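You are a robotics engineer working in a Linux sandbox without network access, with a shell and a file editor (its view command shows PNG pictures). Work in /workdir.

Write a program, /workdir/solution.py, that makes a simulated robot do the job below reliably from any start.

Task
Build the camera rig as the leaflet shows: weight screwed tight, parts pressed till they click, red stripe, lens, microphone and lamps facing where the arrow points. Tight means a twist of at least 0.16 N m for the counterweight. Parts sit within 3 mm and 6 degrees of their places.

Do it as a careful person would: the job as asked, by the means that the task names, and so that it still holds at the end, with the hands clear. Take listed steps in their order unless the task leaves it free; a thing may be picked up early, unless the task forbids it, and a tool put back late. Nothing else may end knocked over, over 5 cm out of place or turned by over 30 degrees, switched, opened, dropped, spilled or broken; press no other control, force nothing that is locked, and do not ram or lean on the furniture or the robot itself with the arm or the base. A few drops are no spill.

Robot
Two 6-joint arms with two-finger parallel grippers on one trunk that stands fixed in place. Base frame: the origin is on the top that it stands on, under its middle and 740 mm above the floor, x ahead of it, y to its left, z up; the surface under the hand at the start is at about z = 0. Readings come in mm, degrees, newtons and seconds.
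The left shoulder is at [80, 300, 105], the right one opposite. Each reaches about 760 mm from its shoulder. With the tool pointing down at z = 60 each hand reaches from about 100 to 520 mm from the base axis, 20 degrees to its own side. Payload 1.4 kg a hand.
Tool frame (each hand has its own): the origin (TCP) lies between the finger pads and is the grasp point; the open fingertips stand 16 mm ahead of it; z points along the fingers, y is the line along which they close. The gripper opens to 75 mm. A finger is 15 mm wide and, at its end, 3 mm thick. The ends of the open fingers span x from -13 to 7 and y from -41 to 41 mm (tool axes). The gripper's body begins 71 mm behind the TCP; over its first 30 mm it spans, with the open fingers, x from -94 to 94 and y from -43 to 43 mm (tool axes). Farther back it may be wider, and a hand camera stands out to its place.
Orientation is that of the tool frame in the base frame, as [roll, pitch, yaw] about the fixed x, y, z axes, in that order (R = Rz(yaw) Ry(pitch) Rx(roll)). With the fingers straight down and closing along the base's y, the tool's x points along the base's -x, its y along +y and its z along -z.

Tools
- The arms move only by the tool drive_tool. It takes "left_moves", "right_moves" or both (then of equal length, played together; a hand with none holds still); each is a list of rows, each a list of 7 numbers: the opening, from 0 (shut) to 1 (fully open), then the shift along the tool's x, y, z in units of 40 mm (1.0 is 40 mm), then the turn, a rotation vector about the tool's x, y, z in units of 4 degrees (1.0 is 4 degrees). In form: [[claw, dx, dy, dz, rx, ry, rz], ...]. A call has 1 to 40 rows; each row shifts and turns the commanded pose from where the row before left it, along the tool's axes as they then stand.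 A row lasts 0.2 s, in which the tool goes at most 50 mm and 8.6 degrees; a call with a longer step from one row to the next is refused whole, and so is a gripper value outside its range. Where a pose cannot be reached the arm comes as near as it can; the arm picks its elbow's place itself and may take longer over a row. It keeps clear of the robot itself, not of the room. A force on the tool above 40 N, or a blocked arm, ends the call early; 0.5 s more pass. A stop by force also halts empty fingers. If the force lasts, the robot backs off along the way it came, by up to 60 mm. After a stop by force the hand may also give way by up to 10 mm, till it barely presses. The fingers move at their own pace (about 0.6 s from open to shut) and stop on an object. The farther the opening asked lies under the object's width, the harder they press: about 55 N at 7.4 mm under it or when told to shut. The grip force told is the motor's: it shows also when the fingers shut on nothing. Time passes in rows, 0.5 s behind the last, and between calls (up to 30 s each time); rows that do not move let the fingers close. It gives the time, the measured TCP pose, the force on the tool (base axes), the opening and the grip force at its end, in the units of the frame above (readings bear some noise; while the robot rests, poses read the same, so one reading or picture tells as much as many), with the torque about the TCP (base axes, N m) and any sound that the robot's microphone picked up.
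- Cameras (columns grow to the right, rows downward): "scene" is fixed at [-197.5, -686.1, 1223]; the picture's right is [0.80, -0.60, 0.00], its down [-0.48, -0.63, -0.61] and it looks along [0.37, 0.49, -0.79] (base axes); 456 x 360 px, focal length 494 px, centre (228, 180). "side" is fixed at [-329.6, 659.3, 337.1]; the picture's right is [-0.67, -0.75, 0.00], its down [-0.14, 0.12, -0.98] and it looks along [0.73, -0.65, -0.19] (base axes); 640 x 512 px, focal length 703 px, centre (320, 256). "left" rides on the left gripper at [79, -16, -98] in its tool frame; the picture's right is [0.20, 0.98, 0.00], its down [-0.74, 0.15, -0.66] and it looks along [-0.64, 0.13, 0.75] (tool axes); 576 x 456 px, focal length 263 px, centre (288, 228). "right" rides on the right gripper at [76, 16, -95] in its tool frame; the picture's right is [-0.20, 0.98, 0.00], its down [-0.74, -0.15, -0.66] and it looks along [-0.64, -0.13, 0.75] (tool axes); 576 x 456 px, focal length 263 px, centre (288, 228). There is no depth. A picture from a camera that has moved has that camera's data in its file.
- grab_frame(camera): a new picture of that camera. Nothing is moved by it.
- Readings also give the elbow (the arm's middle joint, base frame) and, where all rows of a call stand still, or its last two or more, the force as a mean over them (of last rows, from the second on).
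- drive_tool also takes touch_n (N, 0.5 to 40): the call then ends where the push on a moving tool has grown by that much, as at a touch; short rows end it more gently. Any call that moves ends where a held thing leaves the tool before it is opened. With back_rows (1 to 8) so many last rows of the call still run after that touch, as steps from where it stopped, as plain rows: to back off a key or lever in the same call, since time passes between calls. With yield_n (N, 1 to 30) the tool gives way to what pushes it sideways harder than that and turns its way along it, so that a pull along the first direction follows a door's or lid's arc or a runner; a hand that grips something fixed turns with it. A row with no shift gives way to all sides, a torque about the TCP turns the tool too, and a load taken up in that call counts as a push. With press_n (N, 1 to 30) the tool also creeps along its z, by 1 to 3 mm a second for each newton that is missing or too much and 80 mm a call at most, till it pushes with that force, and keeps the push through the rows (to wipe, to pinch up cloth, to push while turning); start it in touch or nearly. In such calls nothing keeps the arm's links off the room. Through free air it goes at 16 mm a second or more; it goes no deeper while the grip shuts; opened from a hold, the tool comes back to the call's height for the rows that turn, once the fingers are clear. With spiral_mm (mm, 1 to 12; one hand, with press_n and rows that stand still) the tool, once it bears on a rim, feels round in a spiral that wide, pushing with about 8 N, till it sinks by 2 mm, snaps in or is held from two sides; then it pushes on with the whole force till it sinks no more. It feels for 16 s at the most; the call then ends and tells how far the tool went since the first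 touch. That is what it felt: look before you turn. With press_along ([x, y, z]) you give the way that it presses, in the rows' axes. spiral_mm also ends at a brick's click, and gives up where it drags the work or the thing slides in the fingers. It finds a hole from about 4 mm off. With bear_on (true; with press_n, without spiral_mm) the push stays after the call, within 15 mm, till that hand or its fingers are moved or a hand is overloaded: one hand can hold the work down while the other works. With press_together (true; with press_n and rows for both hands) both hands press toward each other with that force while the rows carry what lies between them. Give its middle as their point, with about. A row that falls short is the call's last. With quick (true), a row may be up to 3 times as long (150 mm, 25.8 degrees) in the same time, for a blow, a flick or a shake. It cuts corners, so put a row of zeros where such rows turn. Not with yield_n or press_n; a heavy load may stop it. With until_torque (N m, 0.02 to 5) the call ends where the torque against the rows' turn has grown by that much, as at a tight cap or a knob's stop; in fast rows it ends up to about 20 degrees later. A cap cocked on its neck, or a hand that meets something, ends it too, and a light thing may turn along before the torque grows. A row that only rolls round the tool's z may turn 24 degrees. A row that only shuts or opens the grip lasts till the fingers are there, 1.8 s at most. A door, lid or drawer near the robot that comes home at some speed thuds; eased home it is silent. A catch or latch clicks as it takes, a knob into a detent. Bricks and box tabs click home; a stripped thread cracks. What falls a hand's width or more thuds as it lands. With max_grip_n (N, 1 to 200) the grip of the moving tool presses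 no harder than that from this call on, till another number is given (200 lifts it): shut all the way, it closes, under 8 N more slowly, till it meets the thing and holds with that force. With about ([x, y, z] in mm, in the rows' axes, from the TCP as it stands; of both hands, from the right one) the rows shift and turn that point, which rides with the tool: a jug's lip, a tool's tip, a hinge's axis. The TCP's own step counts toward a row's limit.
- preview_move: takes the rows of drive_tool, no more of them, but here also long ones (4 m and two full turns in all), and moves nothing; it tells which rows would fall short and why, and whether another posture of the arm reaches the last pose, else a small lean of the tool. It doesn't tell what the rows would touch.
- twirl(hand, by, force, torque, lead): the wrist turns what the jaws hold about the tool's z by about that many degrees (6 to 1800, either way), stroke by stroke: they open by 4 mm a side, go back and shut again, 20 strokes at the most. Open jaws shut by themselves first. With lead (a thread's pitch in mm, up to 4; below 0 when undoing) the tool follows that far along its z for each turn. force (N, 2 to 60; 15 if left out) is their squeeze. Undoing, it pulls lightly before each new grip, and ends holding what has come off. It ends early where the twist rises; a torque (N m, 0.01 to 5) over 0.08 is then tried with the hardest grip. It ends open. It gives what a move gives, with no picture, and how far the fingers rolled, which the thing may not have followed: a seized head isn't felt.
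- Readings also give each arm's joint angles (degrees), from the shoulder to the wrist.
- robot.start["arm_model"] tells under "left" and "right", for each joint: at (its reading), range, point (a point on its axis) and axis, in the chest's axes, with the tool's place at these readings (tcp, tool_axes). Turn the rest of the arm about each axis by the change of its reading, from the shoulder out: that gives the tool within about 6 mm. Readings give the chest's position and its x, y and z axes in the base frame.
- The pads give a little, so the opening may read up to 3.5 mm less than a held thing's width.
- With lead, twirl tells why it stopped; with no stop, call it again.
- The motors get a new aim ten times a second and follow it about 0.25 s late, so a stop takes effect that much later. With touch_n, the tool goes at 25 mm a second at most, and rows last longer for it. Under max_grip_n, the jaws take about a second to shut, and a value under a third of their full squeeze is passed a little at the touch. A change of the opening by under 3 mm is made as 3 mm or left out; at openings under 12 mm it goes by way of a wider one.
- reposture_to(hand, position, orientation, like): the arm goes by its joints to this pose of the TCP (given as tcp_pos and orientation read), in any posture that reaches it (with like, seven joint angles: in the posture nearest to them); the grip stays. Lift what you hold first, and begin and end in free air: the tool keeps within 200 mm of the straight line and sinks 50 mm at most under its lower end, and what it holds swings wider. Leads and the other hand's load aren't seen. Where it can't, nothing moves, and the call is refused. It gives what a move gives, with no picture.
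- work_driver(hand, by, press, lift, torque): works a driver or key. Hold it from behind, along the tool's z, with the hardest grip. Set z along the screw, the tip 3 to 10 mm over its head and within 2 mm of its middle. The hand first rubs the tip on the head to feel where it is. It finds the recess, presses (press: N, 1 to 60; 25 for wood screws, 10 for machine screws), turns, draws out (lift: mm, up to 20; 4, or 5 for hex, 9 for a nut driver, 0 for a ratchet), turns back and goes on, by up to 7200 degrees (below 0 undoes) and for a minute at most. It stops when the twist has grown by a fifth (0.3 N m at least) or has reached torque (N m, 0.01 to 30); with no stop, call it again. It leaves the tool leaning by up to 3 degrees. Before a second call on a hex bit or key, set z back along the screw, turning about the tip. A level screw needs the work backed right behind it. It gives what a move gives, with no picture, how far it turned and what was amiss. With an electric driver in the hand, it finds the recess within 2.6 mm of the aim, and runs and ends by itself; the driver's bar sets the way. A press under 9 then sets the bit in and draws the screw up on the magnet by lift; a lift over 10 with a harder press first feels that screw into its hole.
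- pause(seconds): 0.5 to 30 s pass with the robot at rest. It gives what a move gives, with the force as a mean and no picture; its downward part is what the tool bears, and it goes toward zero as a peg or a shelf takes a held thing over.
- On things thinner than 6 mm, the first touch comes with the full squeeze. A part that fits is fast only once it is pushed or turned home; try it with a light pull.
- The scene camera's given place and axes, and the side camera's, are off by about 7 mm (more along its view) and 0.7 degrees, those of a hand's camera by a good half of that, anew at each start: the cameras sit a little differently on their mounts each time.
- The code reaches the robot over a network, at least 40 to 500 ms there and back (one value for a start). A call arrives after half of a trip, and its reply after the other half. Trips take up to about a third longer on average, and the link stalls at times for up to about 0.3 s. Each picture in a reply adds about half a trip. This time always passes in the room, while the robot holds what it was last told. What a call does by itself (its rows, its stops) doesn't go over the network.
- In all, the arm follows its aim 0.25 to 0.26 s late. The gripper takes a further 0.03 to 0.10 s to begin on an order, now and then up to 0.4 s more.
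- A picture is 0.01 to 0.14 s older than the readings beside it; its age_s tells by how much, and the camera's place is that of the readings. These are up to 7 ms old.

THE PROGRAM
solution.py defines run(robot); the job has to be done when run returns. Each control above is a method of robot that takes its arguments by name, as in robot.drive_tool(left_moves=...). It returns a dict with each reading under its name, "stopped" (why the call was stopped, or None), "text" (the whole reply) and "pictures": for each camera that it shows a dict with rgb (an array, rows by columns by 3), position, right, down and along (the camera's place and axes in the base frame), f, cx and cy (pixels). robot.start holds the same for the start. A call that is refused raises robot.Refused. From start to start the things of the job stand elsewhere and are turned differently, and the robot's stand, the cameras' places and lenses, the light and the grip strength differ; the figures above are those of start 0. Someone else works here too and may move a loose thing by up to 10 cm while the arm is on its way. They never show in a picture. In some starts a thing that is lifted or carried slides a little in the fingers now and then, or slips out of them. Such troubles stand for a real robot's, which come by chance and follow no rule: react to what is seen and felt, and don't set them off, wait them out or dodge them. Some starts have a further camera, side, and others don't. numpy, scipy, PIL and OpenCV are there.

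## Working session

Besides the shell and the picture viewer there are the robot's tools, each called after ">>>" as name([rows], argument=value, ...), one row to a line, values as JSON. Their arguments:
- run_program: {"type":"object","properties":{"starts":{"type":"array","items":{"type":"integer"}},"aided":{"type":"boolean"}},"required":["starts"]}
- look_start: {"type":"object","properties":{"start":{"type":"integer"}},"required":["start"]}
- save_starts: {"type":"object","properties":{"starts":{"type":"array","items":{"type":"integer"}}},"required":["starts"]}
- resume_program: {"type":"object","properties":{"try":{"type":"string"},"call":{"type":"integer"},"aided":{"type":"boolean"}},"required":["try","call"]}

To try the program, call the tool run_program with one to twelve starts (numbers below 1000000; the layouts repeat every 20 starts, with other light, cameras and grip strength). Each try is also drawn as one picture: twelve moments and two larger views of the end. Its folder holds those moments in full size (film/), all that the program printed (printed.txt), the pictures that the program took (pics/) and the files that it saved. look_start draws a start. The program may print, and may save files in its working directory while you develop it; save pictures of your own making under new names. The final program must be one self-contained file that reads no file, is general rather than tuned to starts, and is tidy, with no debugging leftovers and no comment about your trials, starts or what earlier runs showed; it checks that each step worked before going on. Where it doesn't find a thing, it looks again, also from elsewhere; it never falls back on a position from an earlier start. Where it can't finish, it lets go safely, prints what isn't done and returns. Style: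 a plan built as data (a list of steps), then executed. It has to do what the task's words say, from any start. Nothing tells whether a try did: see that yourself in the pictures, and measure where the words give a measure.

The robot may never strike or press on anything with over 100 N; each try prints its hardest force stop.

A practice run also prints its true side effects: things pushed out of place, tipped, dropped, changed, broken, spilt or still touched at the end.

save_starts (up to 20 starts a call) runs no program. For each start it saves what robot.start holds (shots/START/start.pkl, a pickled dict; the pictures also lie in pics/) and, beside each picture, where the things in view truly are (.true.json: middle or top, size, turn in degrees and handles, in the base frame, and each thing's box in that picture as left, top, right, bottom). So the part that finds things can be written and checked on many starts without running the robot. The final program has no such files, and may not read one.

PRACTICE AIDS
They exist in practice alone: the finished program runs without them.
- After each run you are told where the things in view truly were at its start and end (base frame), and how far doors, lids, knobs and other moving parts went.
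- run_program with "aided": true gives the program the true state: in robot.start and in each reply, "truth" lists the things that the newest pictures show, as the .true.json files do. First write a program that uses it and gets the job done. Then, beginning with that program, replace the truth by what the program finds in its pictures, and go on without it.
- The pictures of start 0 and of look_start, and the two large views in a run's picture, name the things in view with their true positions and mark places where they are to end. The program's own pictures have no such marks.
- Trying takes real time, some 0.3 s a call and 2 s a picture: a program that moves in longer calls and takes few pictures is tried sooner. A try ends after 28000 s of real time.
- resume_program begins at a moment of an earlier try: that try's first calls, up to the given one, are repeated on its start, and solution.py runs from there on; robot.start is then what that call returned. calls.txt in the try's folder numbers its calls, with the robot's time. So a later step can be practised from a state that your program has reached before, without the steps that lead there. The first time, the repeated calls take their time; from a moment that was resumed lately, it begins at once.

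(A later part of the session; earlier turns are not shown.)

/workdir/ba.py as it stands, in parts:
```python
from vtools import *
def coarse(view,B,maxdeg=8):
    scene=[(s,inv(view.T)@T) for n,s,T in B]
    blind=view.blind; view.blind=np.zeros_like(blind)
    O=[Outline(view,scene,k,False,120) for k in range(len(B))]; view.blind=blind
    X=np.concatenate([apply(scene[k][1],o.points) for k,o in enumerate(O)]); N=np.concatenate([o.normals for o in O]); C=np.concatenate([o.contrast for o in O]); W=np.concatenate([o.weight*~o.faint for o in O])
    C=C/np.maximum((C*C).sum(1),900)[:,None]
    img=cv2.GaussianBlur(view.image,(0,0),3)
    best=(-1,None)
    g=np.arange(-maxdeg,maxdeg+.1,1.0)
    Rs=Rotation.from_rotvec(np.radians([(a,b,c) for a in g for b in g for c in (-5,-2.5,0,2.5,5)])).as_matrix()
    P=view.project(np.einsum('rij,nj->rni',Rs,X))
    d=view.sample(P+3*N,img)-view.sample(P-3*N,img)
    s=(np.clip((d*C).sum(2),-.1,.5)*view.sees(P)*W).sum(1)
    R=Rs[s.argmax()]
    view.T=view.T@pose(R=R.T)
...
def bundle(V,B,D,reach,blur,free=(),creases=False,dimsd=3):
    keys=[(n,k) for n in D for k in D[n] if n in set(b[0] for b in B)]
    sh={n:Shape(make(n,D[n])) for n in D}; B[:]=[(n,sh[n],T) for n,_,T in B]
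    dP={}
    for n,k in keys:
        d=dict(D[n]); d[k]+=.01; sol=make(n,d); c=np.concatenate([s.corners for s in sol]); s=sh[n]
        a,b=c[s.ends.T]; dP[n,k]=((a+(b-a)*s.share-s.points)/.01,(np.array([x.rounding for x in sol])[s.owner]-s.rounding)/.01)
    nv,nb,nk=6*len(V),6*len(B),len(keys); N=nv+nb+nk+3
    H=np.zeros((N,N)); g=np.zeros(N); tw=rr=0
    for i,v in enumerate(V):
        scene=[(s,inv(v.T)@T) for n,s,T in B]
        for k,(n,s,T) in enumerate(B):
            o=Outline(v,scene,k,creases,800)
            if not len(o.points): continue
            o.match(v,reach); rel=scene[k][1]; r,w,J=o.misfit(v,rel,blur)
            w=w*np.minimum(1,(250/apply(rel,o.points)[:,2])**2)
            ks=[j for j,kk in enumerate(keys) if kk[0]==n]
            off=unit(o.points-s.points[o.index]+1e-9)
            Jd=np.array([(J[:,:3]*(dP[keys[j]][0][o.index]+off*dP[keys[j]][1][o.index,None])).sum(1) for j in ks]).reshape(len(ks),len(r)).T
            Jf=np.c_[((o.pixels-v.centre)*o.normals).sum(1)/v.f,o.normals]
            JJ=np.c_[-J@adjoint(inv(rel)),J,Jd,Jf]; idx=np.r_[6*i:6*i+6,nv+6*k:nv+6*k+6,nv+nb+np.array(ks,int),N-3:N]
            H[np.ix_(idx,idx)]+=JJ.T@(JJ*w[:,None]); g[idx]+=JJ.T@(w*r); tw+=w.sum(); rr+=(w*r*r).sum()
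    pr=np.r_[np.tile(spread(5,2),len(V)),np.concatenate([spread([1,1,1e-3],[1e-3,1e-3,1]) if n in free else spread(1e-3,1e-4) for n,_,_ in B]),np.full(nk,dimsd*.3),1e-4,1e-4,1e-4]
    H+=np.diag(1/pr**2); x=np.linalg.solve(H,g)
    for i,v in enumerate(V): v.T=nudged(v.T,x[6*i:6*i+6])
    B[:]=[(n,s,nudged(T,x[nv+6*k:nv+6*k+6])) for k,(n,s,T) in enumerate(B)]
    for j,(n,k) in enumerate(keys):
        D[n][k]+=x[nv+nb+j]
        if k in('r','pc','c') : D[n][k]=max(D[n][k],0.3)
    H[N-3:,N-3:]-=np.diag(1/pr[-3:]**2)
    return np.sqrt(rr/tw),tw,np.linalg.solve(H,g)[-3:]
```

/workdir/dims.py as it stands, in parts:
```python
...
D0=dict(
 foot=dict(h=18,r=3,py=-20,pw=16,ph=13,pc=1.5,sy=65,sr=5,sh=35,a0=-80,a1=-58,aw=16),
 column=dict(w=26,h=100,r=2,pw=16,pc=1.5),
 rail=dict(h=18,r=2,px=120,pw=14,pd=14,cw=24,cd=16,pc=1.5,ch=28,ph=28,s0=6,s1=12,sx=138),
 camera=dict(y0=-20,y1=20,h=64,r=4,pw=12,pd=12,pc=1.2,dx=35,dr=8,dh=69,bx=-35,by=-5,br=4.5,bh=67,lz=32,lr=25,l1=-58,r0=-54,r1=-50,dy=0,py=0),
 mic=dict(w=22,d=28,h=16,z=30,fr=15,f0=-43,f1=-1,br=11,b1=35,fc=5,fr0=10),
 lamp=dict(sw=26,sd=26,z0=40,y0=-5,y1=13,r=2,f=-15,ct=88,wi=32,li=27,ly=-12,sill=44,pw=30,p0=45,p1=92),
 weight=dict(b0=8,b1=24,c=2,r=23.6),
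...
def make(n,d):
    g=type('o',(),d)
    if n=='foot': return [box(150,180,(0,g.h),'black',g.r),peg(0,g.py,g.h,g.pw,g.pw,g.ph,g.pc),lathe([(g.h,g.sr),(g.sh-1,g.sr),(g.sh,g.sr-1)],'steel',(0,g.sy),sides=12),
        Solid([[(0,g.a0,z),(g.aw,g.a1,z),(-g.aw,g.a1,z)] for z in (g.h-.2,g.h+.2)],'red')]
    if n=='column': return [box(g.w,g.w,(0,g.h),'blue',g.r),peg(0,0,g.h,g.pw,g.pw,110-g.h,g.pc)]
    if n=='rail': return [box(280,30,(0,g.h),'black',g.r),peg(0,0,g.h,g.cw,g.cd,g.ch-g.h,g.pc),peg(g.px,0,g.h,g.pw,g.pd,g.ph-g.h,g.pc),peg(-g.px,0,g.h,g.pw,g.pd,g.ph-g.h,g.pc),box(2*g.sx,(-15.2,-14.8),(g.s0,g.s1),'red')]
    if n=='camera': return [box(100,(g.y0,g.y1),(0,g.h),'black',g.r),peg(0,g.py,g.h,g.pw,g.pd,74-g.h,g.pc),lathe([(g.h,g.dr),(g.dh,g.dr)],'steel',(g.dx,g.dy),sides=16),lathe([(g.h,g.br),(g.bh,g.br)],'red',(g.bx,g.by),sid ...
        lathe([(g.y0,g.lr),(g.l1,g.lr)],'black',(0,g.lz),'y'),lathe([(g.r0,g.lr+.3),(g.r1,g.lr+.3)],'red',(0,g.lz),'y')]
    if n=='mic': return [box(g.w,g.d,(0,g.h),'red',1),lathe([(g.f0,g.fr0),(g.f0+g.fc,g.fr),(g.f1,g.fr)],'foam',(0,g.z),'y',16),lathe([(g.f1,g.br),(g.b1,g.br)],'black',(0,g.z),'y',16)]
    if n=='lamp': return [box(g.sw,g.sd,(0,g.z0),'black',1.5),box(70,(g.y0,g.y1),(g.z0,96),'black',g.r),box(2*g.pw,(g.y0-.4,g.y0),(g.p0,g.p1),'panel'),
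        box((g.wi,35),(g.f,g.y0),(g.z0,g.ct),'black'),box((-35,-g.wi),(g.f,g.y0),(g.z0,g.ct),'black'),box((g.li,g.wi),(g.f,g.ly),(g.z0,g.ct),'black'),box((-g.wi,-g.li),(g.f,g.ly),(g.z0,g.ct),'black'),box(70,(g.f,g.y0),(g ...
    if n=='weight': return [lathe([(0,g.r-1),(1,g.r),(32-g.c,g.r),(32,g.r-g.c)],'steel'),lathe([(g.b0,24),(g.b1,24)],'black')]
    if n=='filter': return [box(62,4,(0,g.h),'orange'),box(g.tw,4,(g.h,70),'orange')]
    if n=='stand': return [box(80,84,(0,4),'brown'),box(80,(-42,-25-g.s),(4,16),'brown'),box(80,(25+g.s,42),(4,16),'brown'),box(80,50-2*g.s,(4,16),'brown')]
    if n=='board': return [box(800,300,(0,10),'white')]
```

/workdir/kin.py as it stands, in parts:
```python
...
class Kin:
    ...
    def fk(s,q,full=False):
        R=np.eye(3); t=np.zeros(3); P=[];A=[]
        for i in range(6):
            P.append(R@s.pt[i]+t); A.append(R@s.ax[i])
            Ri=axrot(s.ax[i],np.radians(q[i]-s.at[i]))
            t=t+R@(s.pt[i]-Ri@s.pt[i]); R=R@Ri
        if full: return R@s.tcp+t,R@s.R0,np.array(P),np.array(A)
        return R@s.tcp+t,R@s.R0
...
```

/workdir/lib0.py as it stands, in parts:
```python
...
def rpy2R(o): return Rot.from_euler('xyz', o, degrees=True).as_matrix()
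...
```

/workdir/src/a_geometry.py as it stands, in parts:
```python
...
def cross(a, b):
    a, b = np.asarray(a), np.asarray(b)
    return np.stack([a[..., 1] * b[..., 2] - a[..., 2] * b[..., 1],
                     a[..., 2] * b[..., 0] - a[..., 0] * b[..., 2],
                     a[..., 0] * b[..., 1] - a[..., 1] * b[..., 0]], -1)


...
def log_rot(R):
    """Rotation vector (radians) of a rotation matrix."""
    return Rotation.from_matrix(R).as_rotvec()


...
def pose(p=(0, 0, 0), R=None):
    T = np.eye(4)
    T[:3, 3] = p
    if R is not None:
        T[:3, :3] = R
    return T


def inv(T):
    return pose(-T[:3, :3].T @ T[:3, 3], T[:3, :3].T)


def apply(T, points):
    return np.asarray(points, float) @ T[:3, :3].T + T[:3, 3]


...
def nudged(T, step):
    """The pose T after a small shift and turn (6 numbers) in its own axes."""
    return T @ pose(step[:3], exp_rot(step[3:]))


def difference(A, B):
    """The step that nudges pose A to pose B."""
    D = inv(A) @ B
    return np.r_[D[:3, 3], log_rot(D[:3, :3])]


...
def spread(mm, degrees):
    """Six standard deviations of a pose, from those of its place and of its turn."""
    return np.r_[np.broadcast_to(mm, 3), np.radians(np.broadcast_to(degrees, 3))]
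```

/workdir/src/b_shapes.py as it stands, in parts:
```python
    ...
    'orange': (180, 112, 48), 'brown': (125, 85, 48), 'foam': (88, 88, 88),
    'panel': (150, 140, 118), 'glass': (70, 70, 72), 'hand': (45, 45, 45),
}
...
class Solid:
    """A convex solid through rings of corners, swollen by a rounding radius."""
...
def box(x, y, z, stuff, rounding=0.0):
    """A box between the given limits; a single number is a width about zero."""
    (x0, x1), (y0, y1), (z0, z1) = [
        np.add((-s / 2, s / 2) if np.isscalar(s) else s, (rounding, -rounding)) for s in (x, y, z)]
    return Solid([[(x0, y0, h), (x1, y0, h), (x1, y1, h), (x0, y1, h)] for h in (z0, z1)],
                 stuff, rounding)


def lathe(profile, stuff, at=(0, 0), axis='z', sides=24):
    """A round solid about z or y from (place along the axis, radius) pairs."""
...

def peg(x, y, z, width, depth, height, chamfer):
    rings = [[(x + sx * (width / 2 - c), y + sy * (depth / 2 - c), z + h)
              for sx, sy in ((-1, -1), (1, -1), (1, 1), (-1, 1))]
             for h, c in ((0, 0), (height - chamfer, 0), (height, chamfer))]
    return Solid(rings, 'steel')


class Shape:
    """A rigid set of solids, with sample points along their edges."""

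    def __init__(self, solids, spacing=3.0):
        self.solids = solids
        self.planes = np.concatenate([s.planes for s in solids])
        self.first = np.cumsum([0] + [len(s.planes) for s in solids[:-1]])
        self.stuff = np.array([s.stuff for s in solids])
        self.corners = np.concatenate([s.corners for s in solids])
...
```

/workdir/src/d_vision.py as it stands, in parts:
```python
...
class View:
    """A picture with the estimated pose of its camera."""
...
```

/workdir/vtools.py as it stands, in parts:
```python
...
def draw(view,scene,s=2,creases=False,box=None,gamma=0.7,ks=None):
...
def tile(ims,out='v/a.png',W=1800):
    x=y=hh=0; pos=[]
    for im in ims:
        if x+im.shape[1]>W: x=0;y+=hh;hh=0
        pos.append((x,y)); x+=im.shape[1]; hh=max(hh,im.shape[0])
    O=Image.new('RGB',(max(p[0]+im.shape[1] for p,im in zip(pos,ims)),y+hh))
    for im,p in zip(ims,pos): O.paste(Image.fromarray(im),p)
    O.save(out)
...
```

View /workdir/v/a.png

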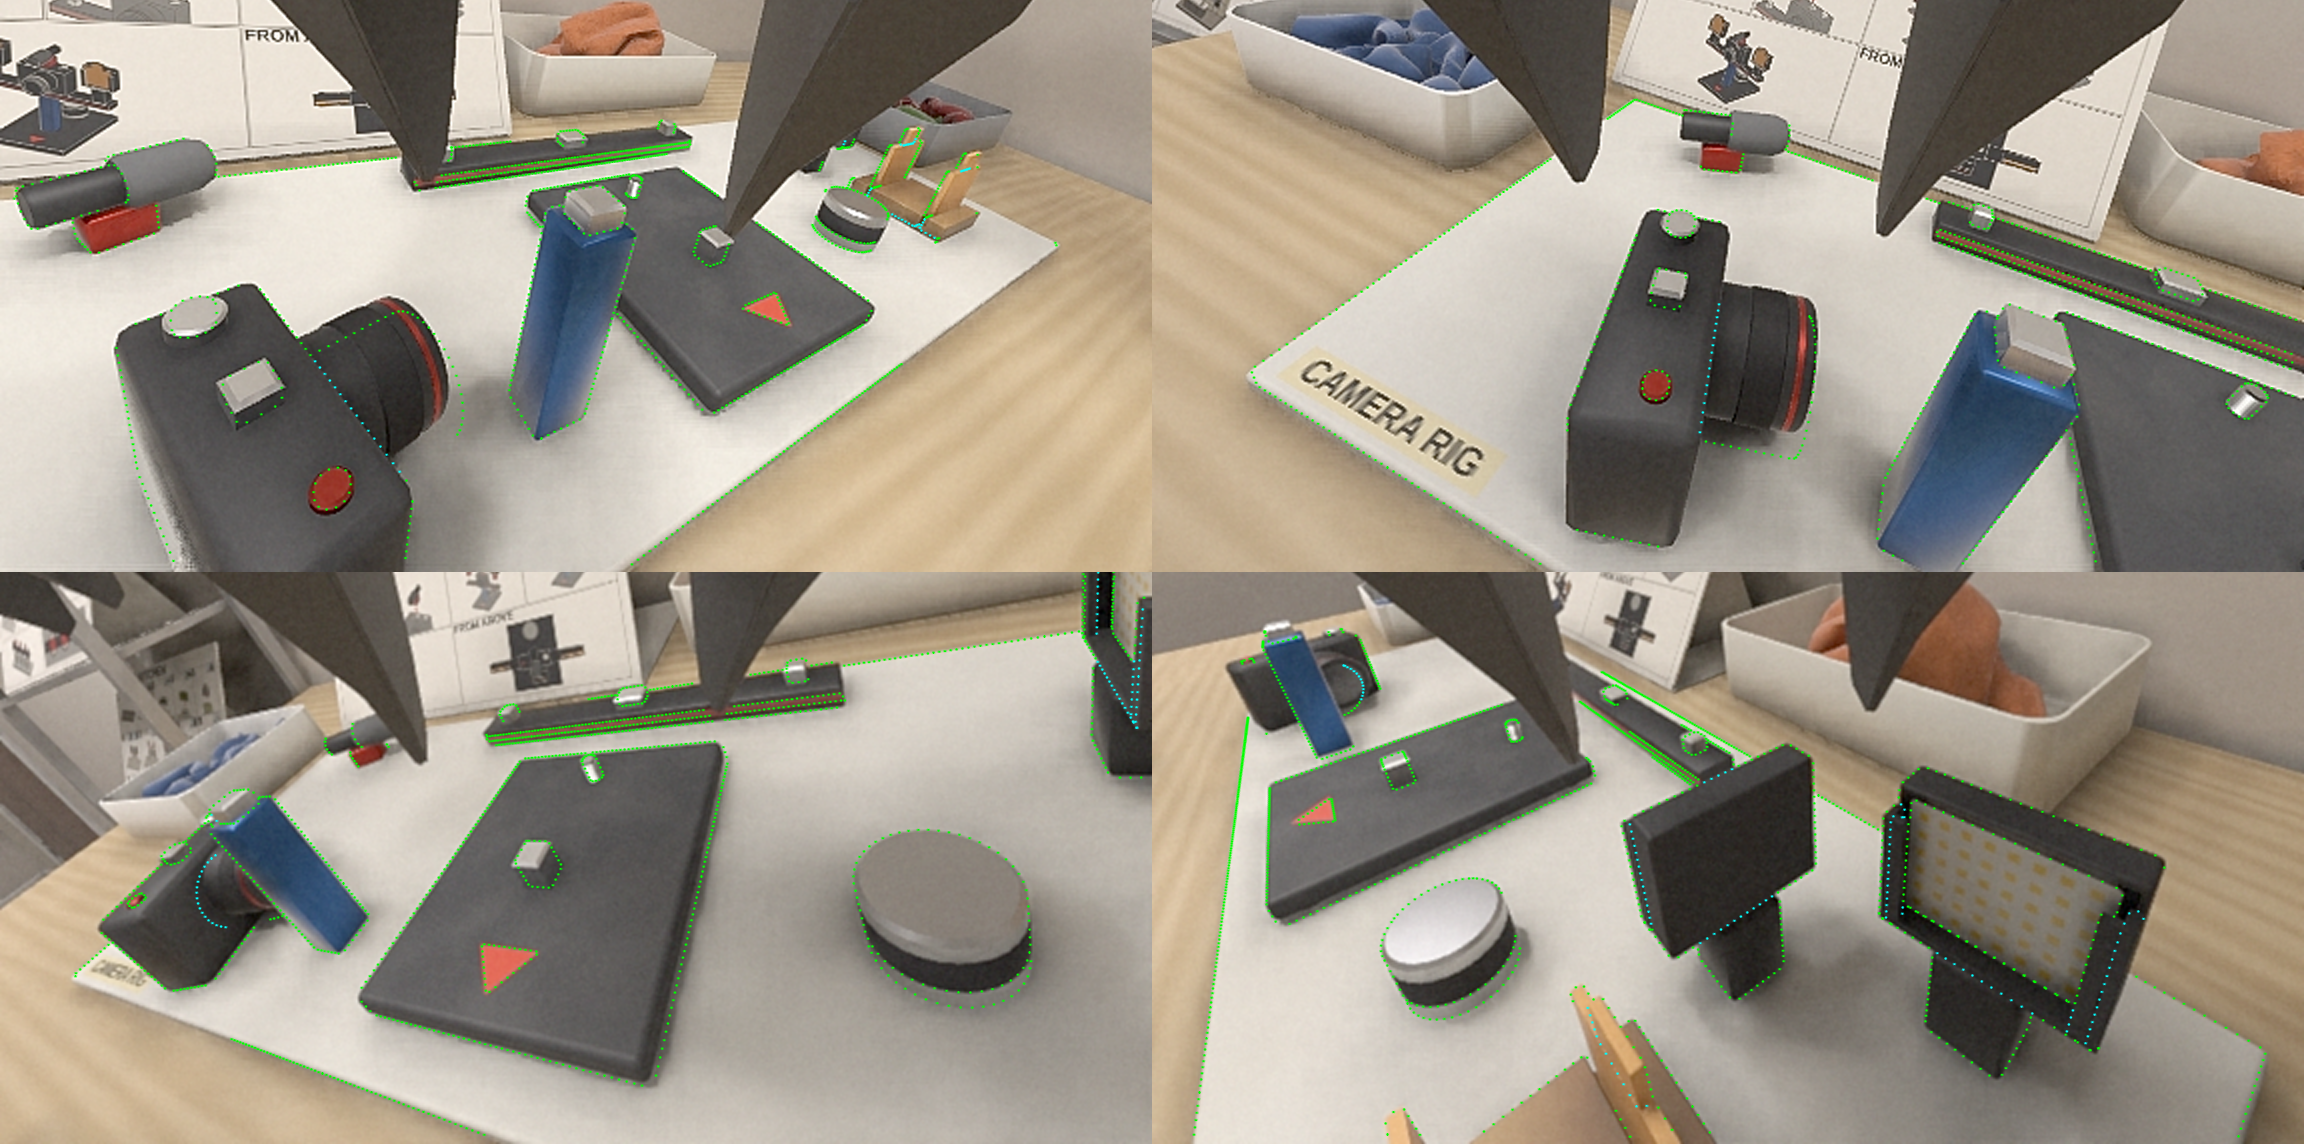

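```bash
cd /workdir; python3 - <<'EOF'
import re
s=open('dims.py').read()
s=s.replace("foot=dict(h=18,r=3,py=-20,pw=16,ph=13,pc=1.5,sy=65,sr=5,sh=35,a0=-80,a1=-58,aw=16)","foot=dict(z0=3,h=18,r=3,py=-15,pw=16,pb=24,ph=35,pc=1.5,sy=62,sr=4.5,sh=32,a0=-77,a1=-56,aw=16.6)")
s=s.replace("box(150,180,(0,g.h),'black',g.r),peg(0,g.py,g.h,g.pw,g.pw,g.ph,g.pc)","box(150,180,(g.z0,g.h),'black',g.r),peg(0,g.py,g.pb,g.pw,g.pw,g.ph-g.pb,g.pc)")
s=s.replace("px=120,pw=14,pd=14,cw=24,cd=16","px=116,pw=13,pd=13,cw=24,cd=15")
s=s.replace("h=64,r=4,pw=12,pd=12,pc=1.2,dx=35,dr=8,dh=69,bx=-35,by=-5,br=4.5,bh=67,lz=32,lr=25,l1=-58,r0=-54,r1=-50","h=66,r=4,pw=12,pd=12,pc=1.2,dx=34,dr=8,dh=71,bx=-36,by=-4,br=4.5,bh=69,lz=39,lr=24,l1=-58,r0=-54,r1=-51,lr2=24")
s=s.replace("[(g.y0,g.lr),(g.l1,g.lr)]","[(g.y0,g.lr2),(g.l1,g.lr)]")
s=s.replace("mic=dict(w=22,d=28,h=16,z=30,fr=15,f0=-43,f1=-1,br=11,b1=35,fc=5,fr0=10)","mic=dict(w=20,d=29,h=17,z=30,fr=15,f0=-45,f1=-3,br=10.5,b1=32,fc=6,fr0=10)")
s=s.replace("sw=26,sd=26,z0=40,y0=-5,y1=13,r=2,f=-15,ct=88,wi=32,li=27,ly=-12,sill=44,pw=30,p0=45,p1=92","sw=27,sd=27,z0=41,y0=-4,y1=12,r=1.2,f=-12.4,ct=88,wi=32.2,li=27.4,ly=-9.5,sill=44,pw=30,p0=45,p1=92,top=96,w=70")
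s=s.replace("box(70,(g.y0,g.y1),(g.z0,96),'black',g.r)","box(g.w,(g.y0,g.y1),(g.z0,g.top),'black',g.r)")
open('dims.py','w').write(s)
s=open('ba.py').read()
s=s.replace("N=nv+nb+nk+3","N=nv+nb+nk+4").replace("o.normals]\n","o.normals,np.sign(o.contrast.sum(1))*~o.faint]\n            r=r-BIAS[0]*Jf[:,3]\n").replace("N-3:N]","N-4:N]").replace("1e-4,1e-4,1e-4]","1,1e-4,1e-4,1e-4][np.r_[:N-4,N-3,N-2,N-1,N-4]]").replace("    H[N-3:,N-3:]-=np.diag(1/pr[-3:]**2)","    BIAS[0]+=x[-1]; H[N-4:,N-4:]-=np.diag(1/pr[-4:]**2)").replace("np.linalg.solve(H,g)[-3:]","np.linalg.solve(H,g)[-4:],BIAS").replace("def coarse","BIAS=[0.]\ndef coarse")
open('ba.py','w').write(s)
EOF
cat > t3.py <<'EOF'
from ba import *
L=pickle.load(open('runs/004_start1/log.pkl','rb'))
V=[View(l['pic']) for l in L]
bl,_=pickle.load(open('v/t1.pkl','rb'))
_,Ts,B=pickle.load(open('v/t2.pkl','rb'))
B=[(n,None,T) for n,T in B]
for v,b,T in zip(V,bl,Ts): v.blind=b; v.T=T
D=D0
for reach,blur in [(6,2)]*4+[(4,1)]*8:
    r=bundle(V,B,D,reach,blur,free=('camera','mic','lamp','weight','rail','column','stand','filter'),dimsd=6)
print(r)
for n in D: print(n,{k:round(float(x),1) for k,x in D[n].items()})
for n,s,T in B: print(n,apply(T,s.middle),np.degrees(log_rot(T[:3,:3])))
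pickle.dump((D,[v.T for v in V],[(n,T) for n,s,T in B]),open('v/t3.pkl','wb'))
tile([draw(V[i],[(s,inv(V[i].T)@T) for n,s,T in B],s,box=b) for i,b,s in ((11,(40,370,220,430),5),(22,(220,250,330,330),5),(6,(0,220,240,400),4),(14,(265,340,400,440),5),(17,(50,290,150,390),5),(10,(230,215,310,360),4))])
EOF
time python3 t3.py
```

```text
(np.float64(0.2929763520149631), np.float64(16601.94077703374), array([-0.09,  0.04, -0.19, -0.  ]), [np.float64(0.06718596209872466)])
foot {'z0': -0.8, 'h': 17.4, 'r': 3.9, 'py': -15.3, 'pw': 14.2, 'pb': 31.8, 'ph': 36.9, 'pc': 2.2, 'sy': 62.1, 'sr': 4.6, 'sh': 31.6, 'a0': -77.5, 'a1': -55.8, 'aw': 16.8}
column {'w': 25.5, 'h': 99.7, 'r': 1.1, 'pw': 16.2, 'pc': 1.7}
rail {'h': 17.4, 'r': 3.2, 'px': 115.7, 'pw': 12.1, 'pd': 12.1, 'cw': 20.3, 'cd': 14.1, 'pc': 1.0, 'ch': 26.9, 'ph': 28.4, 's0': 6.2, 's1': 11.4, 'sx': 139.8}
camera {'y0': -20.1, 'y1': 19.1, 'h': 65.4, 'r': 4.2, 'pw': 11.4, 'pd': 11.8, 'pc': 1.4, 'dx': 37.3, 'dr': 6.5, 'dh': 70.8, 'bx': -36.1, 'by': -4.4, 'br': 4.0, 'bh': 68.5, 'lz': 36.0, 'lr': 24.0, 'l1': -57.0, 'r0': -52.7, 'r1': -52.5, 'lr2': 25.4, 'dy': 1.7, 'py': -0.3}
mic {'w': 20.1, 'd': 28.7, 'h': 19.4, 'z': 30.3, 'fr': 14.7, 'f0': -44.1, 'f1': -3.1, 'br': 10.2, 'b1': 31.6, 'fc': 6.6, 'fr0': 10.9}
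lamp {'sw': 27.2, 'sd': 27.1, 'z0': 41.1, 'y0': -3.8, 'y1': 11.9, 'r': 1.9, 'f': -12.3, 'ct': 88.6, 'wi': 32.1, 'li': 27.4, 'ly': -9.6, 'sill': 44.3, 'pw': 29.7, 'p0': 44.7, 'p1': 93.0, 'top': 96.9, 'w': 70.0}
weight {'b0': 9.3, 'b1': 24.0, 'c': 1.0, 'r': 23.8}
filter {'h': 54.8, 'tw': 23.3}
stand {'s': 2.5}
board {}
foot [318.    30.    28.11] [  0.   0. -90.]
filter [ 272.57 -260.87   49.  ] [ -0.     0.   -89.93]
filter [ 322.79 -260.67   49.  ] [  0.    -0.   -89.95]
weight [ 296.5  -137.31   26.  ] [ -0.     0.   -13.45]
column [266.94 170.97  65.  ] [  0.    -0.   -89.84]
rail [465.64  30.33  24.15] [ -0.    -0.   -89.98]
camera [268.63 264.14  47.  ] [-0.   -0.   15.71]
mic [455.3  321.7   32.59] [-0.   -0.   24.25]
lamp [ 391.22 -220.5    58.44] [ -0.    -0.   176.19]
lamp [ 438.65 -301.     58.44] [ -0.     0.   -86.01]
stand [ 297.85 -260.85   18.  ] [  0.     0.   -89.97]
board [353.  30.   5.] [  0.   0. -90.]
real	0m24.928s
user	0m22.170s
sys	0m0.366s
```

View /workdir/v/a.png

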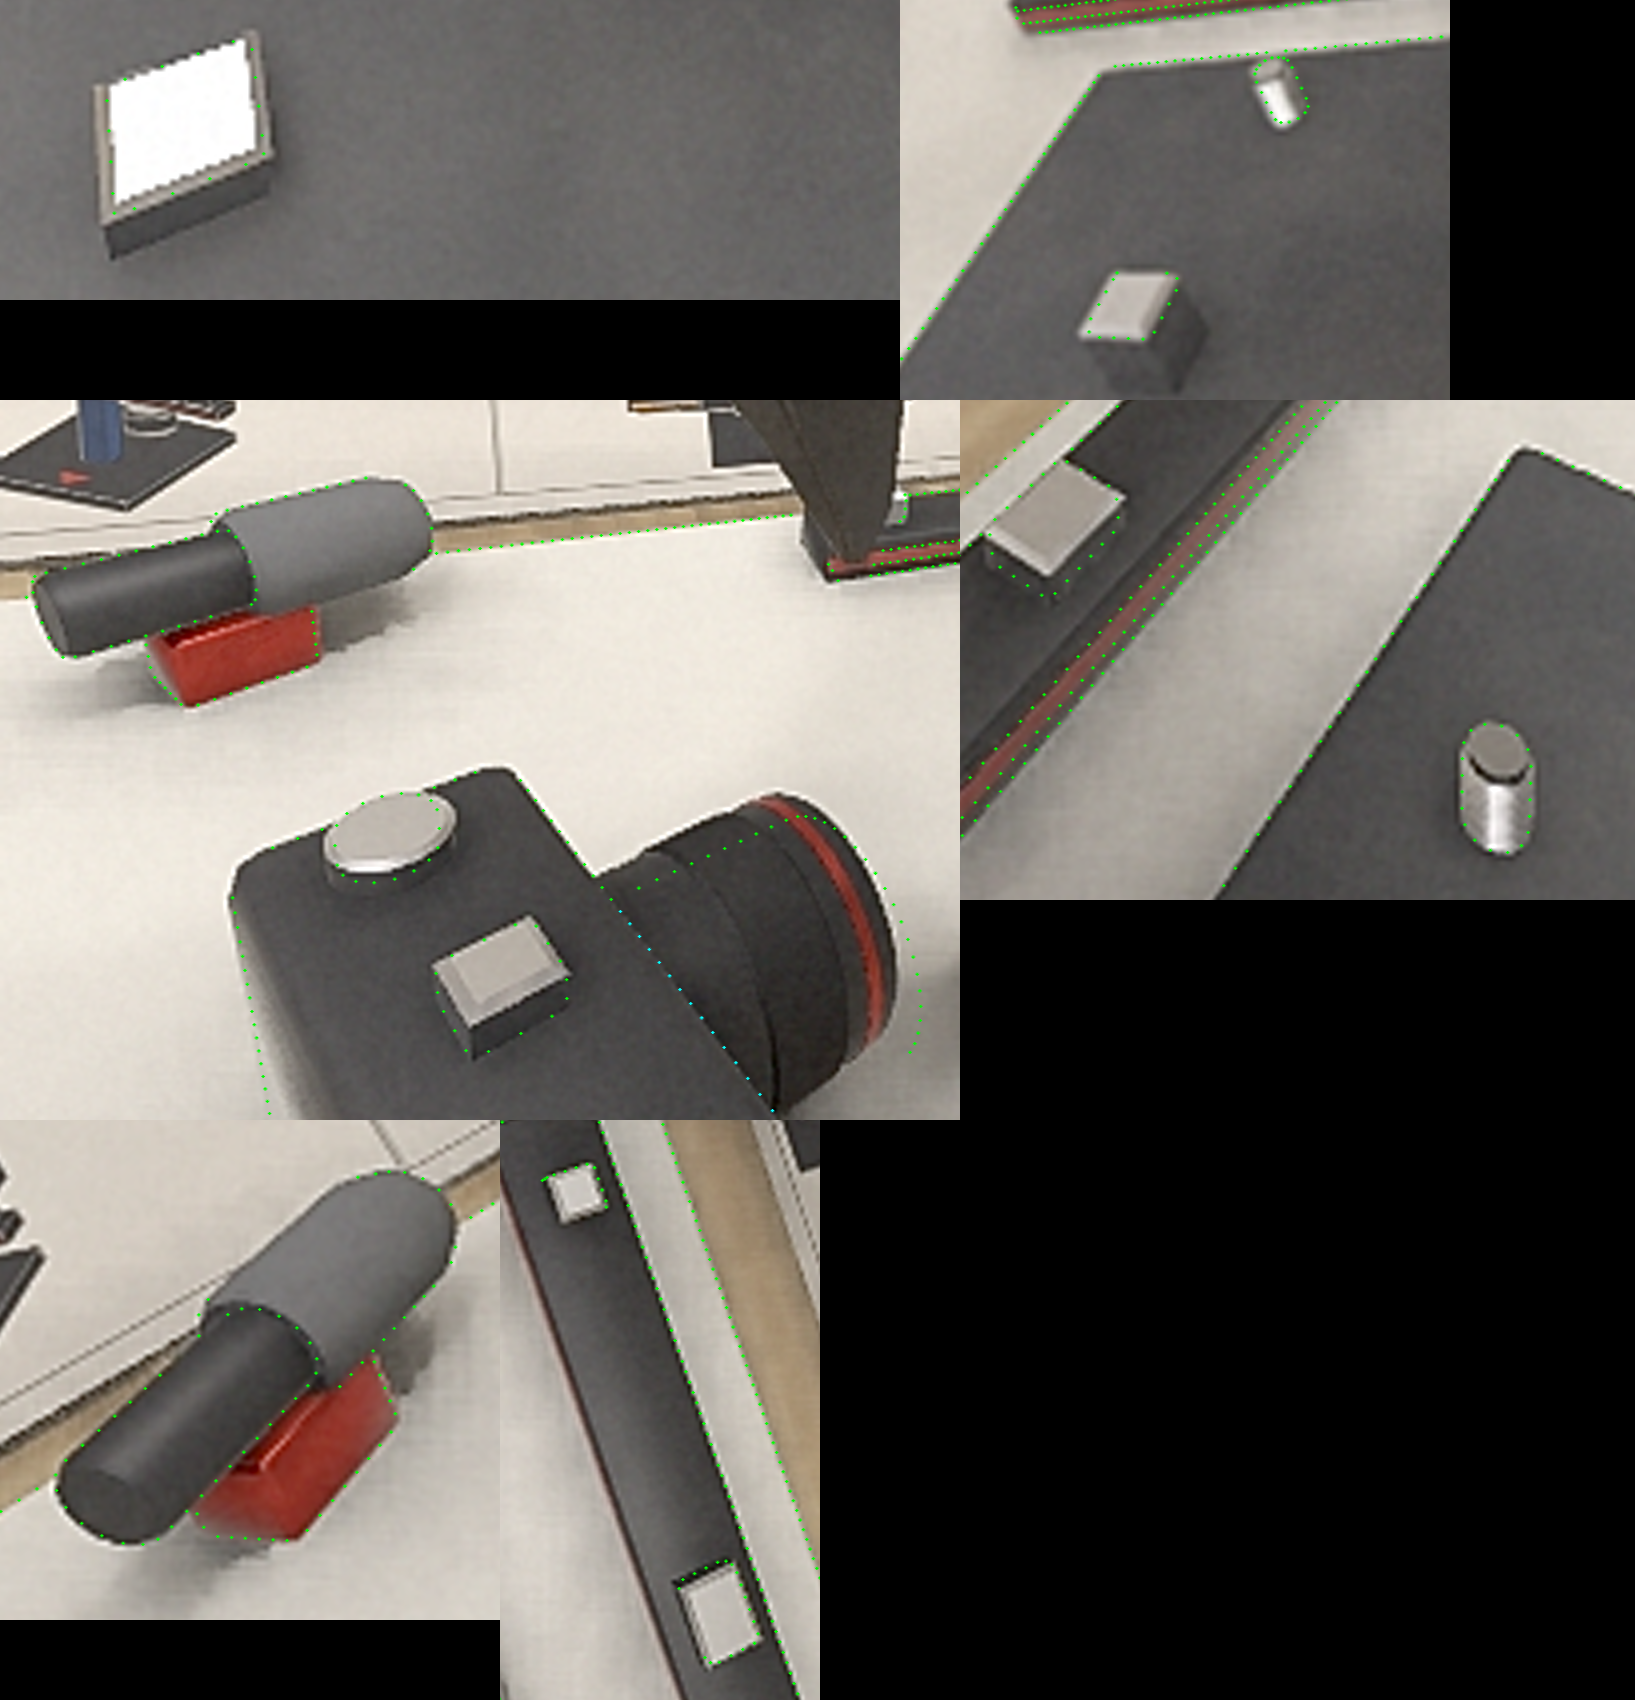

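```bash
cd /workdir; python3 - <<'EOF'
s=open('src/b_shapes.py').read()
a=s.index('def peg('); b=s.index('class Shape')
s=s[:a]+'''def peg(x, y, z, width, depth, chamfer=1.5):
    """A steel peg between two heights: its sides mirror the dark ground, its cap is bright."""
    rings = [[(x + sx * (width / 2 - c), y + sy * (depth / 2 - c), z[1] - chamfer + c)
              for sx, sy in ((-1, -1), (1, -1), (1, 1), (-1, 1))] for c in (0, chamfer)]
    return [box((x - width / 2, x + width / 2), (y - depth / 2, y + depth / 2),
                (z[0], z[1] - chamfer), 'mirror'), Solid(rings, 'steel')]


'''+s[b:]
s=s.replace("'glass': (70, 70, 72)","'mirror': (55, 55, 55)")
open('src/b_shapes.py','w').write(s)
EOF
cat > dims.py <<'EOF'
exec(open('/workdir/src/a_geometry.py').read()); exec(open('/workdir/src/b_shapes.py').read())
D0=dict(
 foot=dict(z0=0,h=17,r=3,py=-15,pw=15,ph=35,sy=62,sr=4.6,sh=31.6,a0=-77,a1=-56,aw=16.6,W=150,L=180),
 column=dict(w=26,h=100,r=1.2,pw=16,top=110),
 rail=dict(h=17.5,r=3,px=115.5,pw=12,pd=12,cw=21,cd=14,ch=27,ph=28,s0=6.2,s1=11.4,sx=139.8,W=280,d=30,z0=0),
 camera=dict(y0=-20,y1=19,h=65.4,r=4,pw=12,pd=12,top=74,dx=37.3,dr=7,dh=71,bx=-36,by=-4.4,br=4,bh=68.5,lx=6,lz=35,lr=25,l1=-57,r0=-54,r1=-51,dy=1.7,py=0,px=0,W=100),
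 mic=dict(w=20,d=29,h=16,z=30.3,fr=14.7,f0=-44,f1=-3,br=10.2,b1=31.6,fc=6.6,fr0=10.9),
 lamp=dict(sw=27,sd=27,z0=41,y0=-4,y1=12,r=1.5,f=-12.4,ct=88,wi=32.2,li=27.4,ly=-9.5,sill=44,pw=30,p0=45,p1=93,top=96.5,w=70),
 weight=dict(b0=9,b1=24,c=1,r=23.8,top=32),
 filter=dict(h=55,tw=23.3,w=62,t=4,top=70),
 stand=dict(s=2.5),
 board=dict(W=800,L=300,r=1),
)
def make(n,d):
    g=type('o',(),d)
    if n=='foot': return [box(g.W,g.L,(g.z0,g.h),'black',g.r),*peg(0,g.py,(g.h,g.ph),g.pw,g.pw),lathe([(g.h,g.sr),(g.sh-1,g.sr),(g.sh,g.sr-1)],'steel',(0,g.sy),sides=12),
        Solid([[(0,g.a0,z),(g.aw,g.a1,z),(-g.aw,g.a1,z)] for z in (g.h-.2,g.h+.2)],'red')]
    if n=='column': return [box(g.w,g.w,(0,g.h),'blue',g.r),*peg(0,0,(g.h,g.top),g.pw,g.pw)]
    if n=='rail': return [box(g.W,g.d,(g.z0,g.h),'black',g.r),*peg(0,0,(g.h,g.ch),g.cw,g.cd),*peg(g.px,0,(g.h,g.ph),g.pw,g.pd),*peg(-g.px,0,(g.h,g.ph),g.pw,g.pd),box(2*g.sx,(-g.d/2-.2,-g.d/2+.2),(g.s0,g.s1),'red')]
    if n=='camera': return [box(g.W,(g.y0,g.y1),(0,g.h),'black',g.r),*peg(g.px,g.py,(g.h,g.top),g.pw,g.pd),lathe([(g.h,g.dr),(g.dh-1,g.dr)],'mirror',(g.dx,g.dy),sides=16),lathe([(g.dh-1,g.dr),(g.dh,g.dr-1)],'steel',(g.dx,g.dy),sides=16),lathe([(g.h,g.br),(g.bh,g.br)],'red',(g.bx,g.by),sides=12),
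        lathe([(g.y0,g.lr),(g.l1,g.lr)],'black',(g.lx,g.lz),'y'),lathe([(g.r0,g.lr+.3),(g.r1,g.lr+.3)],'red',(g.lx,g.lz),'y')]
    if n=='mic': return [box(g.w,g.d,(0,g.h),'red',1),lathe([(g.f0,g.fr0),(g.f0+g.fc,g.fr),(g.f1,g.fr)],'foam',(0,g.z),'y',16),lathe([(g.f1,g.br),(g.b1,g.br)],'black',(0,g.z),'y',16)]
    if n=='lamp': return [box(g.sw,g.sd,(0,g.z0),'black',1.5),box(g.w,(g.y0,g.y1),(g.z0,g.top),'black',g.r),box(2*g.pw,(g.y0-.4,g.y0),(g.p0,g.p1),'panel'),
        box((g.wi,35),(g.f,g.y0),(g.z0,g.ct),'black'),box((-35,-g.wi),(g.f,g.y0),(g.z0,g.ct),'black'),box((g.li,g.wi),(g.f,g.ly),(g.z0,g.ct),'black'),box((-g.wi,-g.li),(g.f,g.ly),(g.z0,g.ct),'black'),box(70,(g.f,g.y0),(g.z0,g.sill),'black')]
    if n=='weight': return [lathe([(0,g.r-1),(1,g.r),(g.top-g.c,g.r),(g.top,g.r-g.c)],'steel'),lathe([(g.b0,24),(g.b1,24)],'black')]
    if n=='filter': return [box(g.w,g.t,(0,g.h),'orange'),box(g.tw,g.t,(g.h,g.top),'orange')]
    if n=='stand': return [box(80,84,(0,4),'brown'),box(80,(-42,-25-g.s),(4,16),'brown'),box(80,(25+g.s,42),(4,16),'brown'),box(80,50-2*g.s,(4,16),'brown')]
    if n=='board': return [box(g.W,g.L,(0,10),'white',g.r)]
EOF
cat > t4.py <<'EOF'
from ba import *
L=pickle.load(open('runs/004_start1/log.pkl','rb'))
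V=[View(l['pic']) for l in L]
bl,B0=pickle.load(open('v/t1.pkl','rb'))
_,Ts,B=pickle.load(open('v/t3.pkl','rb'))
free=('camera','mic','lamp','weight')
B=[(n,None,T if n in free else T0) for (n,T),(_,T0) in zip(B,B0)]
for v,b,T in zip(V,bl,Ts): v.blind=b; v.T=T
D=D0
for reach,blur in [(6,2)]*4+[(4,1)]*8:
    r=bundle(V,B,D,reach,blur,free=free,dimsd=6)
print(r)
for n in D: print(n,{k:round(float(x),1) for k,x in D[n].items()})
for n,s,T in B: print(n,apply(T,s.middle),np.degrees(log_rot(T[:3,:3])))
pickle.dump((D,[v.T for v in V],[(n,T) for n,s,T in B]),open('v/t4.pkl','wb'))
EOF
time python3 t4.py
cat > t5.py <<'EOF'
from vtools import *
from kin import Kin
from lib0 import rpy2R
from scipy.optimize import least_squares
L=pickle.load(open('runs/004_start1/log.pkl','rb')); _,Ts,B=pickle.load(open('v/t4.pkl','rb'))
st=pickle.load(open('shots/1/start.pkl','rb'))
for h in('left','right'):
    K=Kin(st,h); dat=[]
    for l,T in zip(L,Ts):
        if l['cam']!=h: continue
        s=l['state']; q=np.array(s[h+'_joint angles'])[[0,1,3,4,5,6]]
        Tt=pose(s[h+'_tcp_pos'],rpy2R(s[h+'_orientation'])); Tc=View(l['pic']).T
        dat.append((q,Tt,Tc,T))
    M=inv(dat[0][1])@dat[0][2]
    print(h,'mount spread',np.std([difference(M,inv(d[1])@d[2]) for d in dat],0),'fk',np.std([difference(pose(*K.fk(d[0])),d[1]) for d in dat],0))
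    def grav(q):
        p,R,P,A=K.fk(q,True)
        ms=[((P[1]+P[2])/2,1.4,2),((P[2]+P[3])/2,1.0,3),(P[4],.45,4),(P[5],.4,5),(p-R[:,2]*80+R[:,0]*10,.7,6)]
        return np.array([sum(np.cross(c-P[j],[0,0,-9.81*m])@A[j] for c,m,k in ms if k>j)/1000 for j in range(6)])
    for mode in (0,1,2,3):
        def res(x):
            out=[]
            for q,Tt,Tc,T in dat:
                g=grav(q); dq=x[:6]+(x[12:18]*g if mode>0 else 0)+(x[18:24]*np.tanh(g/.1) if mode in(2,3) else 0)
                P=nudged(np.eye(4),x[24:30]*(mode==3))@pose(*K.fk(q+dq))@nudged(M,x[6:12]); out.append(difference(P,T)/spread(.5,.1))
            return np.r_[np.concatenate(out),x[:6]/3,x[6:12]/spread(4,.5),x[12:24]/3,x[24:]/spread(3,.5)]
        r=least_squares(res,np.zeros(30)); e=r.fun[:6*len(dat)].reshape(-1,6)*[.5,.5,.5,.1,.1,.1]
        print(mode,'rms',e.std(0),'\n   off',r.x[:6],'mount',r.x[6:9],np.degrees(r.x[9:12]),'comp',r.x[12:18],'lash',r.x[18:24],r.x[24:27],np.degrees(r.x[27:]))
    print(np.c_[e,[grav(d[0]) for d in dat]])
EOF
python3 t5.py
```

```text
(np.float64(0.26642050887758684), np.float64(17012.44258046256), array([ 0.06, -0.2 , -0.18, -0.  ]), [np.float64(-0.14781999312751154)])
foot {'z0': -1.5, 'h': 16.9, 'r': 3.8, 'py': -15.1, 'pw': 13.7, 'ph': 35.5, 'sy': 62.0, 'sr': 4.3, 'sh': 30.9, 'a0': -76.6, 'a1': -55.5, 'aw': 16.3, 'W': 149.5, 'L': 179.5}
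column {'w': 25.4, 'h': 98.8, 'r': 0.6, 'pw': 16.0, 'top': 109.4}
rail {'h': 16.2, 'r': 2.4, 'px': 115.1, 'pw': 11.9, 'pd': 11.9, 'cw': 21.5, 'cd': 15.8, 'ch': 24.5, 'ph': 27.6, 's0': 5.8, 's1': 10.2, 'sx': 139.3, 'W': 280.2, 'd': 29.9, 'z0': -0.6}
camera {'y0': -20.6, 'y1': 19.0, 'h': 65.2, 'r': 4.5, 'pw': 11.9, 'pd': 12.0, 'top': 73.2, 'dx': 35.4, 'dr': 7.8, 'dh': 71.2, 'bx': -35.9, 'by': -4.8, 'br': 3.9, 'bh': 68.2, 'lx': 8.3, 'lz': 34.3, 'lr': 24.7, 'l1': -58.3, 'r0': -54.3, 'r1': -51.7, 'dy': 1.3, 'py': -0.8, 'px': 0.2, 'W': 100.2}
mic {'w': 21.4, 'd': 28.9, 'h': 19.1, 'z': 29.8, 'fr': 14.8, 'f0': -44.3, 'f1': -3.3, 'br': 10.4, 'b1': 31.4, 'fc': 6.9, 'fr0': 10.7}
lamp {'sw': 27.5, 'sd': 27.5, 'z0': 40.3, 'y0': -3.8, 'y1': 11.9, 'r': 1.8, 'f': -12.3, 'ct': 87.7, 'wi': 31.6, 'li': 27.0, 'ly': -9.5, 'sill': 43.8, 'pw': 29.3, 'p0': 44.3, 'p1': 91.8, 'top': 96.0, 'w': 69.8}
weight {'b0': 8.3, 'b1': 24.0, 'c': 2.3, 'r': 24.3, 'top': 32.2}
filter {'h': 54.3, 'tw': 23.3, 'w': 62.1, 't': 3.9, 'top': 69.7}
stand {'s': 2.2}
board {'W': 798.3, 'L': 298.1, 'r': 2.0}
foot [318.    30.    26.88] [  0.   0. -90.]
filter [ 273.   -260.     48.82] [ -0.   0. -90.]
filter [ 323.   -260.     48.82] [  0.  -0. -90.]
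weight [ 296.93 -136.9    26.08] [  0.     0.   -12.76]
column [268.   170.    64.69] [  0.  -0. -90.]
rail [465.    30.    23.51] [ -0.  -0. -90.]
camera [269.76 262.27  46.59] [-0.   -0.   15.66]
mic [454.94 319.57  32.37] [-0.   -0.   24.24]
lamp [ 390.95 -219.96   58.01] [ -0.     0.   176.12]
lamp [ 437.94 -300.02   58.01] [ -0.   0. -86.]
stand [ 298. -260.   18.] [ -0.   0. -90.]
board [353.  30.   5.] [ -0.   0. -90.]
left mount spread [0.88 0.38 0.43 0.   0.   0.  ] fk [0.19 0.23 0.25 0.   0.   0.  ]
0 rms [3.88 3.35 4.61 0.34 0.48 0.31] 
   off [ 1.46 -3.21  5.63 -7.03  0.24  2.71] mount [  1.61  15.32 -10.2 ] [-0.3   0.28  0.06] comp [0. 0. 0. 0. 0. 0.] lash [0. 0. 0. 0. 0. 0.] [0. 0. 0.] [0. 0. 0.]
1 rms [3.71 2.45 3.35 0.42 0.47 0.34] 
   off [ 1.44 -4.44  4.76 -7.35  0.16  2.76] mount [ 1.78 14.38 -9.38] [0.16 0.41 0.16] comp [0.   0.17 0.1  1.54 0.94 0.43] lash [0. 0. 0. 0. 0. 0.] [0. 0. 0.] [0. 0. 0.]
2 rms [3.69 2.36 3.23 0.32 0.43 0.38] 
   off [  1.49  -2.27   3.2  -12.88   0.16   2.85] mount [ 2.02 14.44 -9.22] [0.06 0.46 0.19] comp [ 0.    0.2  -0.2   0.68  0.35  4.93] lash [ 0.   -2.27  3.2   6.1   0.24 -0.52] [0. 0. 0.] [0. 0. 0.]
3 rms [0.45 0.59 0.47 0.1  0.13 0.09] 
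   off [ 1.46 -0.16 -0.2  -4.65 -0.4   1.45] mount [0.72 5.1  0.8 ] [-0.17  0.41  0.26] comp [0.   0.03 0.01 0.38 0.46 1.98] lash [ 0.   -0.16 -0.2   0.37 -0.01 -0.27] [-10.91   1.37  -1.21] [ 0.07 -0.13  1.59]
[[ 0.15 -1.03 -0.57 -0.06  0.03  0.02  0.    5.53  5.36  0.32 -0.48  0.12]
 [-0.17  1.05 -0.16  0.09 -0.   -0.1   0.    7.97  5.11  0.09  0.77  0.06]
 [-0.45  0.32  0.92 -0.15  0.11 -0.11  0.    6.56  5.22  0.16  0.66 -0.07]
 [-0.66  0.33 -0.04 -0.01  0.08  0.03  0.    6.47  5.24  0.23  0.46 -0.11]
 [ 1.02 -0.01  0.14 -0.02 -0.22  0.19  0.    7.28  5.52  0.49  0.57 -0.01]
 [ 0.35 -0.6   0.47  0.01 -0.17  0.13  0.    1.52  5.61  0.67  0.49 -0.06]
 [ 0.39  0.21 -0.48 -0.07  0.05 -0.04  0.    1.84  5.39  0.42  0.07 -0.05]
 [ 0.08 -0.35  0.46  0.05  0.12 -0.07  0.    4.05  5.28  0.25 -0.28  0.04]
 [-0.73  0.66 -0.79  0.09  0.27 -0.02  0.    1.87  5.61  0.68  0.09 -0.09]
 [-0.18  0.07 -0.36  0.01 -0.01  0.03  0.    3.09  5.34  0.34  0.25 -0.06]
 [ 0.88 -0.9  -0.63 -0.15 -0.06  0.01  0.    9.65  5.16  0.14  0.7  -0.15]
 [-0.13 -0.16 -0.16  0.06 -0.14  0.06  0.    8.3   5.77  0.81  0.2  -0.12]
 [-0.27 -0.73  0.62 -0.18 -0.12 -0.06  0.    9.22  5.75  0.78 -0.29  0.1 ]
 [-0.14  0.06  0.09  0.24  0.12  0.16  0.    8.08  5.41  0.36 -0.74  0.14]
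 [-0.2   1.17  0.63 -0.02  0.04 -0.01  0.    7.8   5.71  0.71 -0.11  0.06]
 [ 0.38 -0.3   0.13  0.02 -0.11 -0.    0.    1.12  5.43  0.53 -0.03  0.  ]
 [-0.03  0.31 -0.27  0.08  0.14 -0.21  0.    1.7   5.35  0.39  0.07 -0.02]
 [-0.26 -0.04  0.02  0.02 -0.09  0.02  0.    1.73  5.44  0.48 -0.06  0.04]]
right mount spread [0.63 0.54 0.46 0.   0.   0.  ] fk [0.26 0.24 0.2  0.   0.   0.  ]
0 rms [0.73 0.91 1.14 0.34 0.12 0.24] 
   off [ 0.1   0.28 -0.22  0.77  1.01  2.62] mount [-0.19 -5.83 -0.11] [ 0.18 -0.19 -0.08] comp [0. 0. 0. 0. 0. 0.] lash [0. 0. 0. 0. 0. 0.] [0. 0. 0.] [0. 0. 0.]
1 rms [0.72 0.64 1.04 0.33 0.13 0.18] 
   off [ 0.07 -0.19 -4.2   0.93  0.97  2.63] mount [-0.08 -6.28  0.14] [ 0.36 -0.19 -0.08] comp [-0.    0.07  0.69 -0.    0.44  1.67] lash [0. 0. 0. 0. 0. 0.] [0. 0. 0.] [0. 0. 0.]
2 rms [0.69 0.62 1.05 0.33 0.12 0.16] 
   off [ 0.07 -0.13 -2.28  0.54  0.97  2.63] mount [-0.08 -6.24 -0.01] [ 0.39 -0.2  -0.09] comp [-0.    0.08  0.75 -0.09  0.35 -2.23] lash [ 0.   -0.13 -2.28  0.4   0.08  0.58] [0. 0. 0.] [0. 0. 0.]
3 rms [0.37 0.58 0.39 0.07 0.09 0.1 ] 
   off [-0.23  0.08 -0.23  0.45  0.68  2.79] mount [-0.26 -6.32 -0.  ] [ 0.37 -0.24 -0.11] comp [ 0.    0.07  0.1   0.2   0.9  -3.73] lash [-0.    0.08 -0.23  0.46 -0.08  0.72] [ 3.23 -1.19 -2.11] [ 0.01 -1.04  0.42]
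[[ 0.49  1.11  0.78 -0.04  0.04  0.04  0.    5.25  5.73  0.66  0.57 -0.19]
 [-0.68 -0.56  0.22  0.02 -0.01 -0.1   0.    6.34  5.73  0.66  0.67 -0.07]
 [ 0.51 -0.8  -0.3  -0.11  0.04 -0.03  0.    7.38  5.5   0.61 -0.3   0.08]
 [-0.67 -0.9  -0.08 -0.11  0.21 -0.01  0.    8.12  5.56  0.52  0.48 -0.07]
 [ 0.06  0.29 -0.05  0.07 -0.01 -0.    0.    4.09  5.83  0.78  0.21 -0.11]
 [ 0.22  0.55  0.11  0.05 -0.12  0.17  0.    5.9   5.24  0.19 -0.72 -0.04]
 [-0.38  0.27 -0.31 -0.01 -0.07  0.04  0.    6.31  5.32  0.28 -0.08  0.  ]
 [ 0.38  0.39  0.64 -0.08  0.07 -0.2   0.    5.8   5.47  0.44 -0.02  0.01]
 [ 0.23  0.62  0.42  0.06 -0.11  0.1   0.    5.31  5.46  0.44  0.07 -0.01]
 [ 0.08 -0.45  0.19 -0.03  0.07 -0.02  0.    6.36  5.32  0.28 -0.49  0.04]
 [-0.05  0.39 -0.26  0.11 -0.01  0.06  0.    7.11  5.32  0.25  0.67 -0.04]
 [ 0.29 -0.13 -0.46 -0.05 -0.09 -0.02  0.    5.25  5.85  0.8   0.11 -0.11]
 [-0.29  0.16 -0.02  0.03  0.04  0.    0.    7.72  5.15  0.16 -0.31  0.1 ]
 [-0.33 -0.7  -0.17 -0.    0.04 -0.16  0.    7.6   5.4   0.35  0.43 -0.02]
 [ 0.12 -0.33 -0.7   0.12 -0.08  0.14  0.    7.69  5.34  0.34 -0.15  0.02]]
real	0m30.034s
user	0m23.484s
sys	0m0.343s
```

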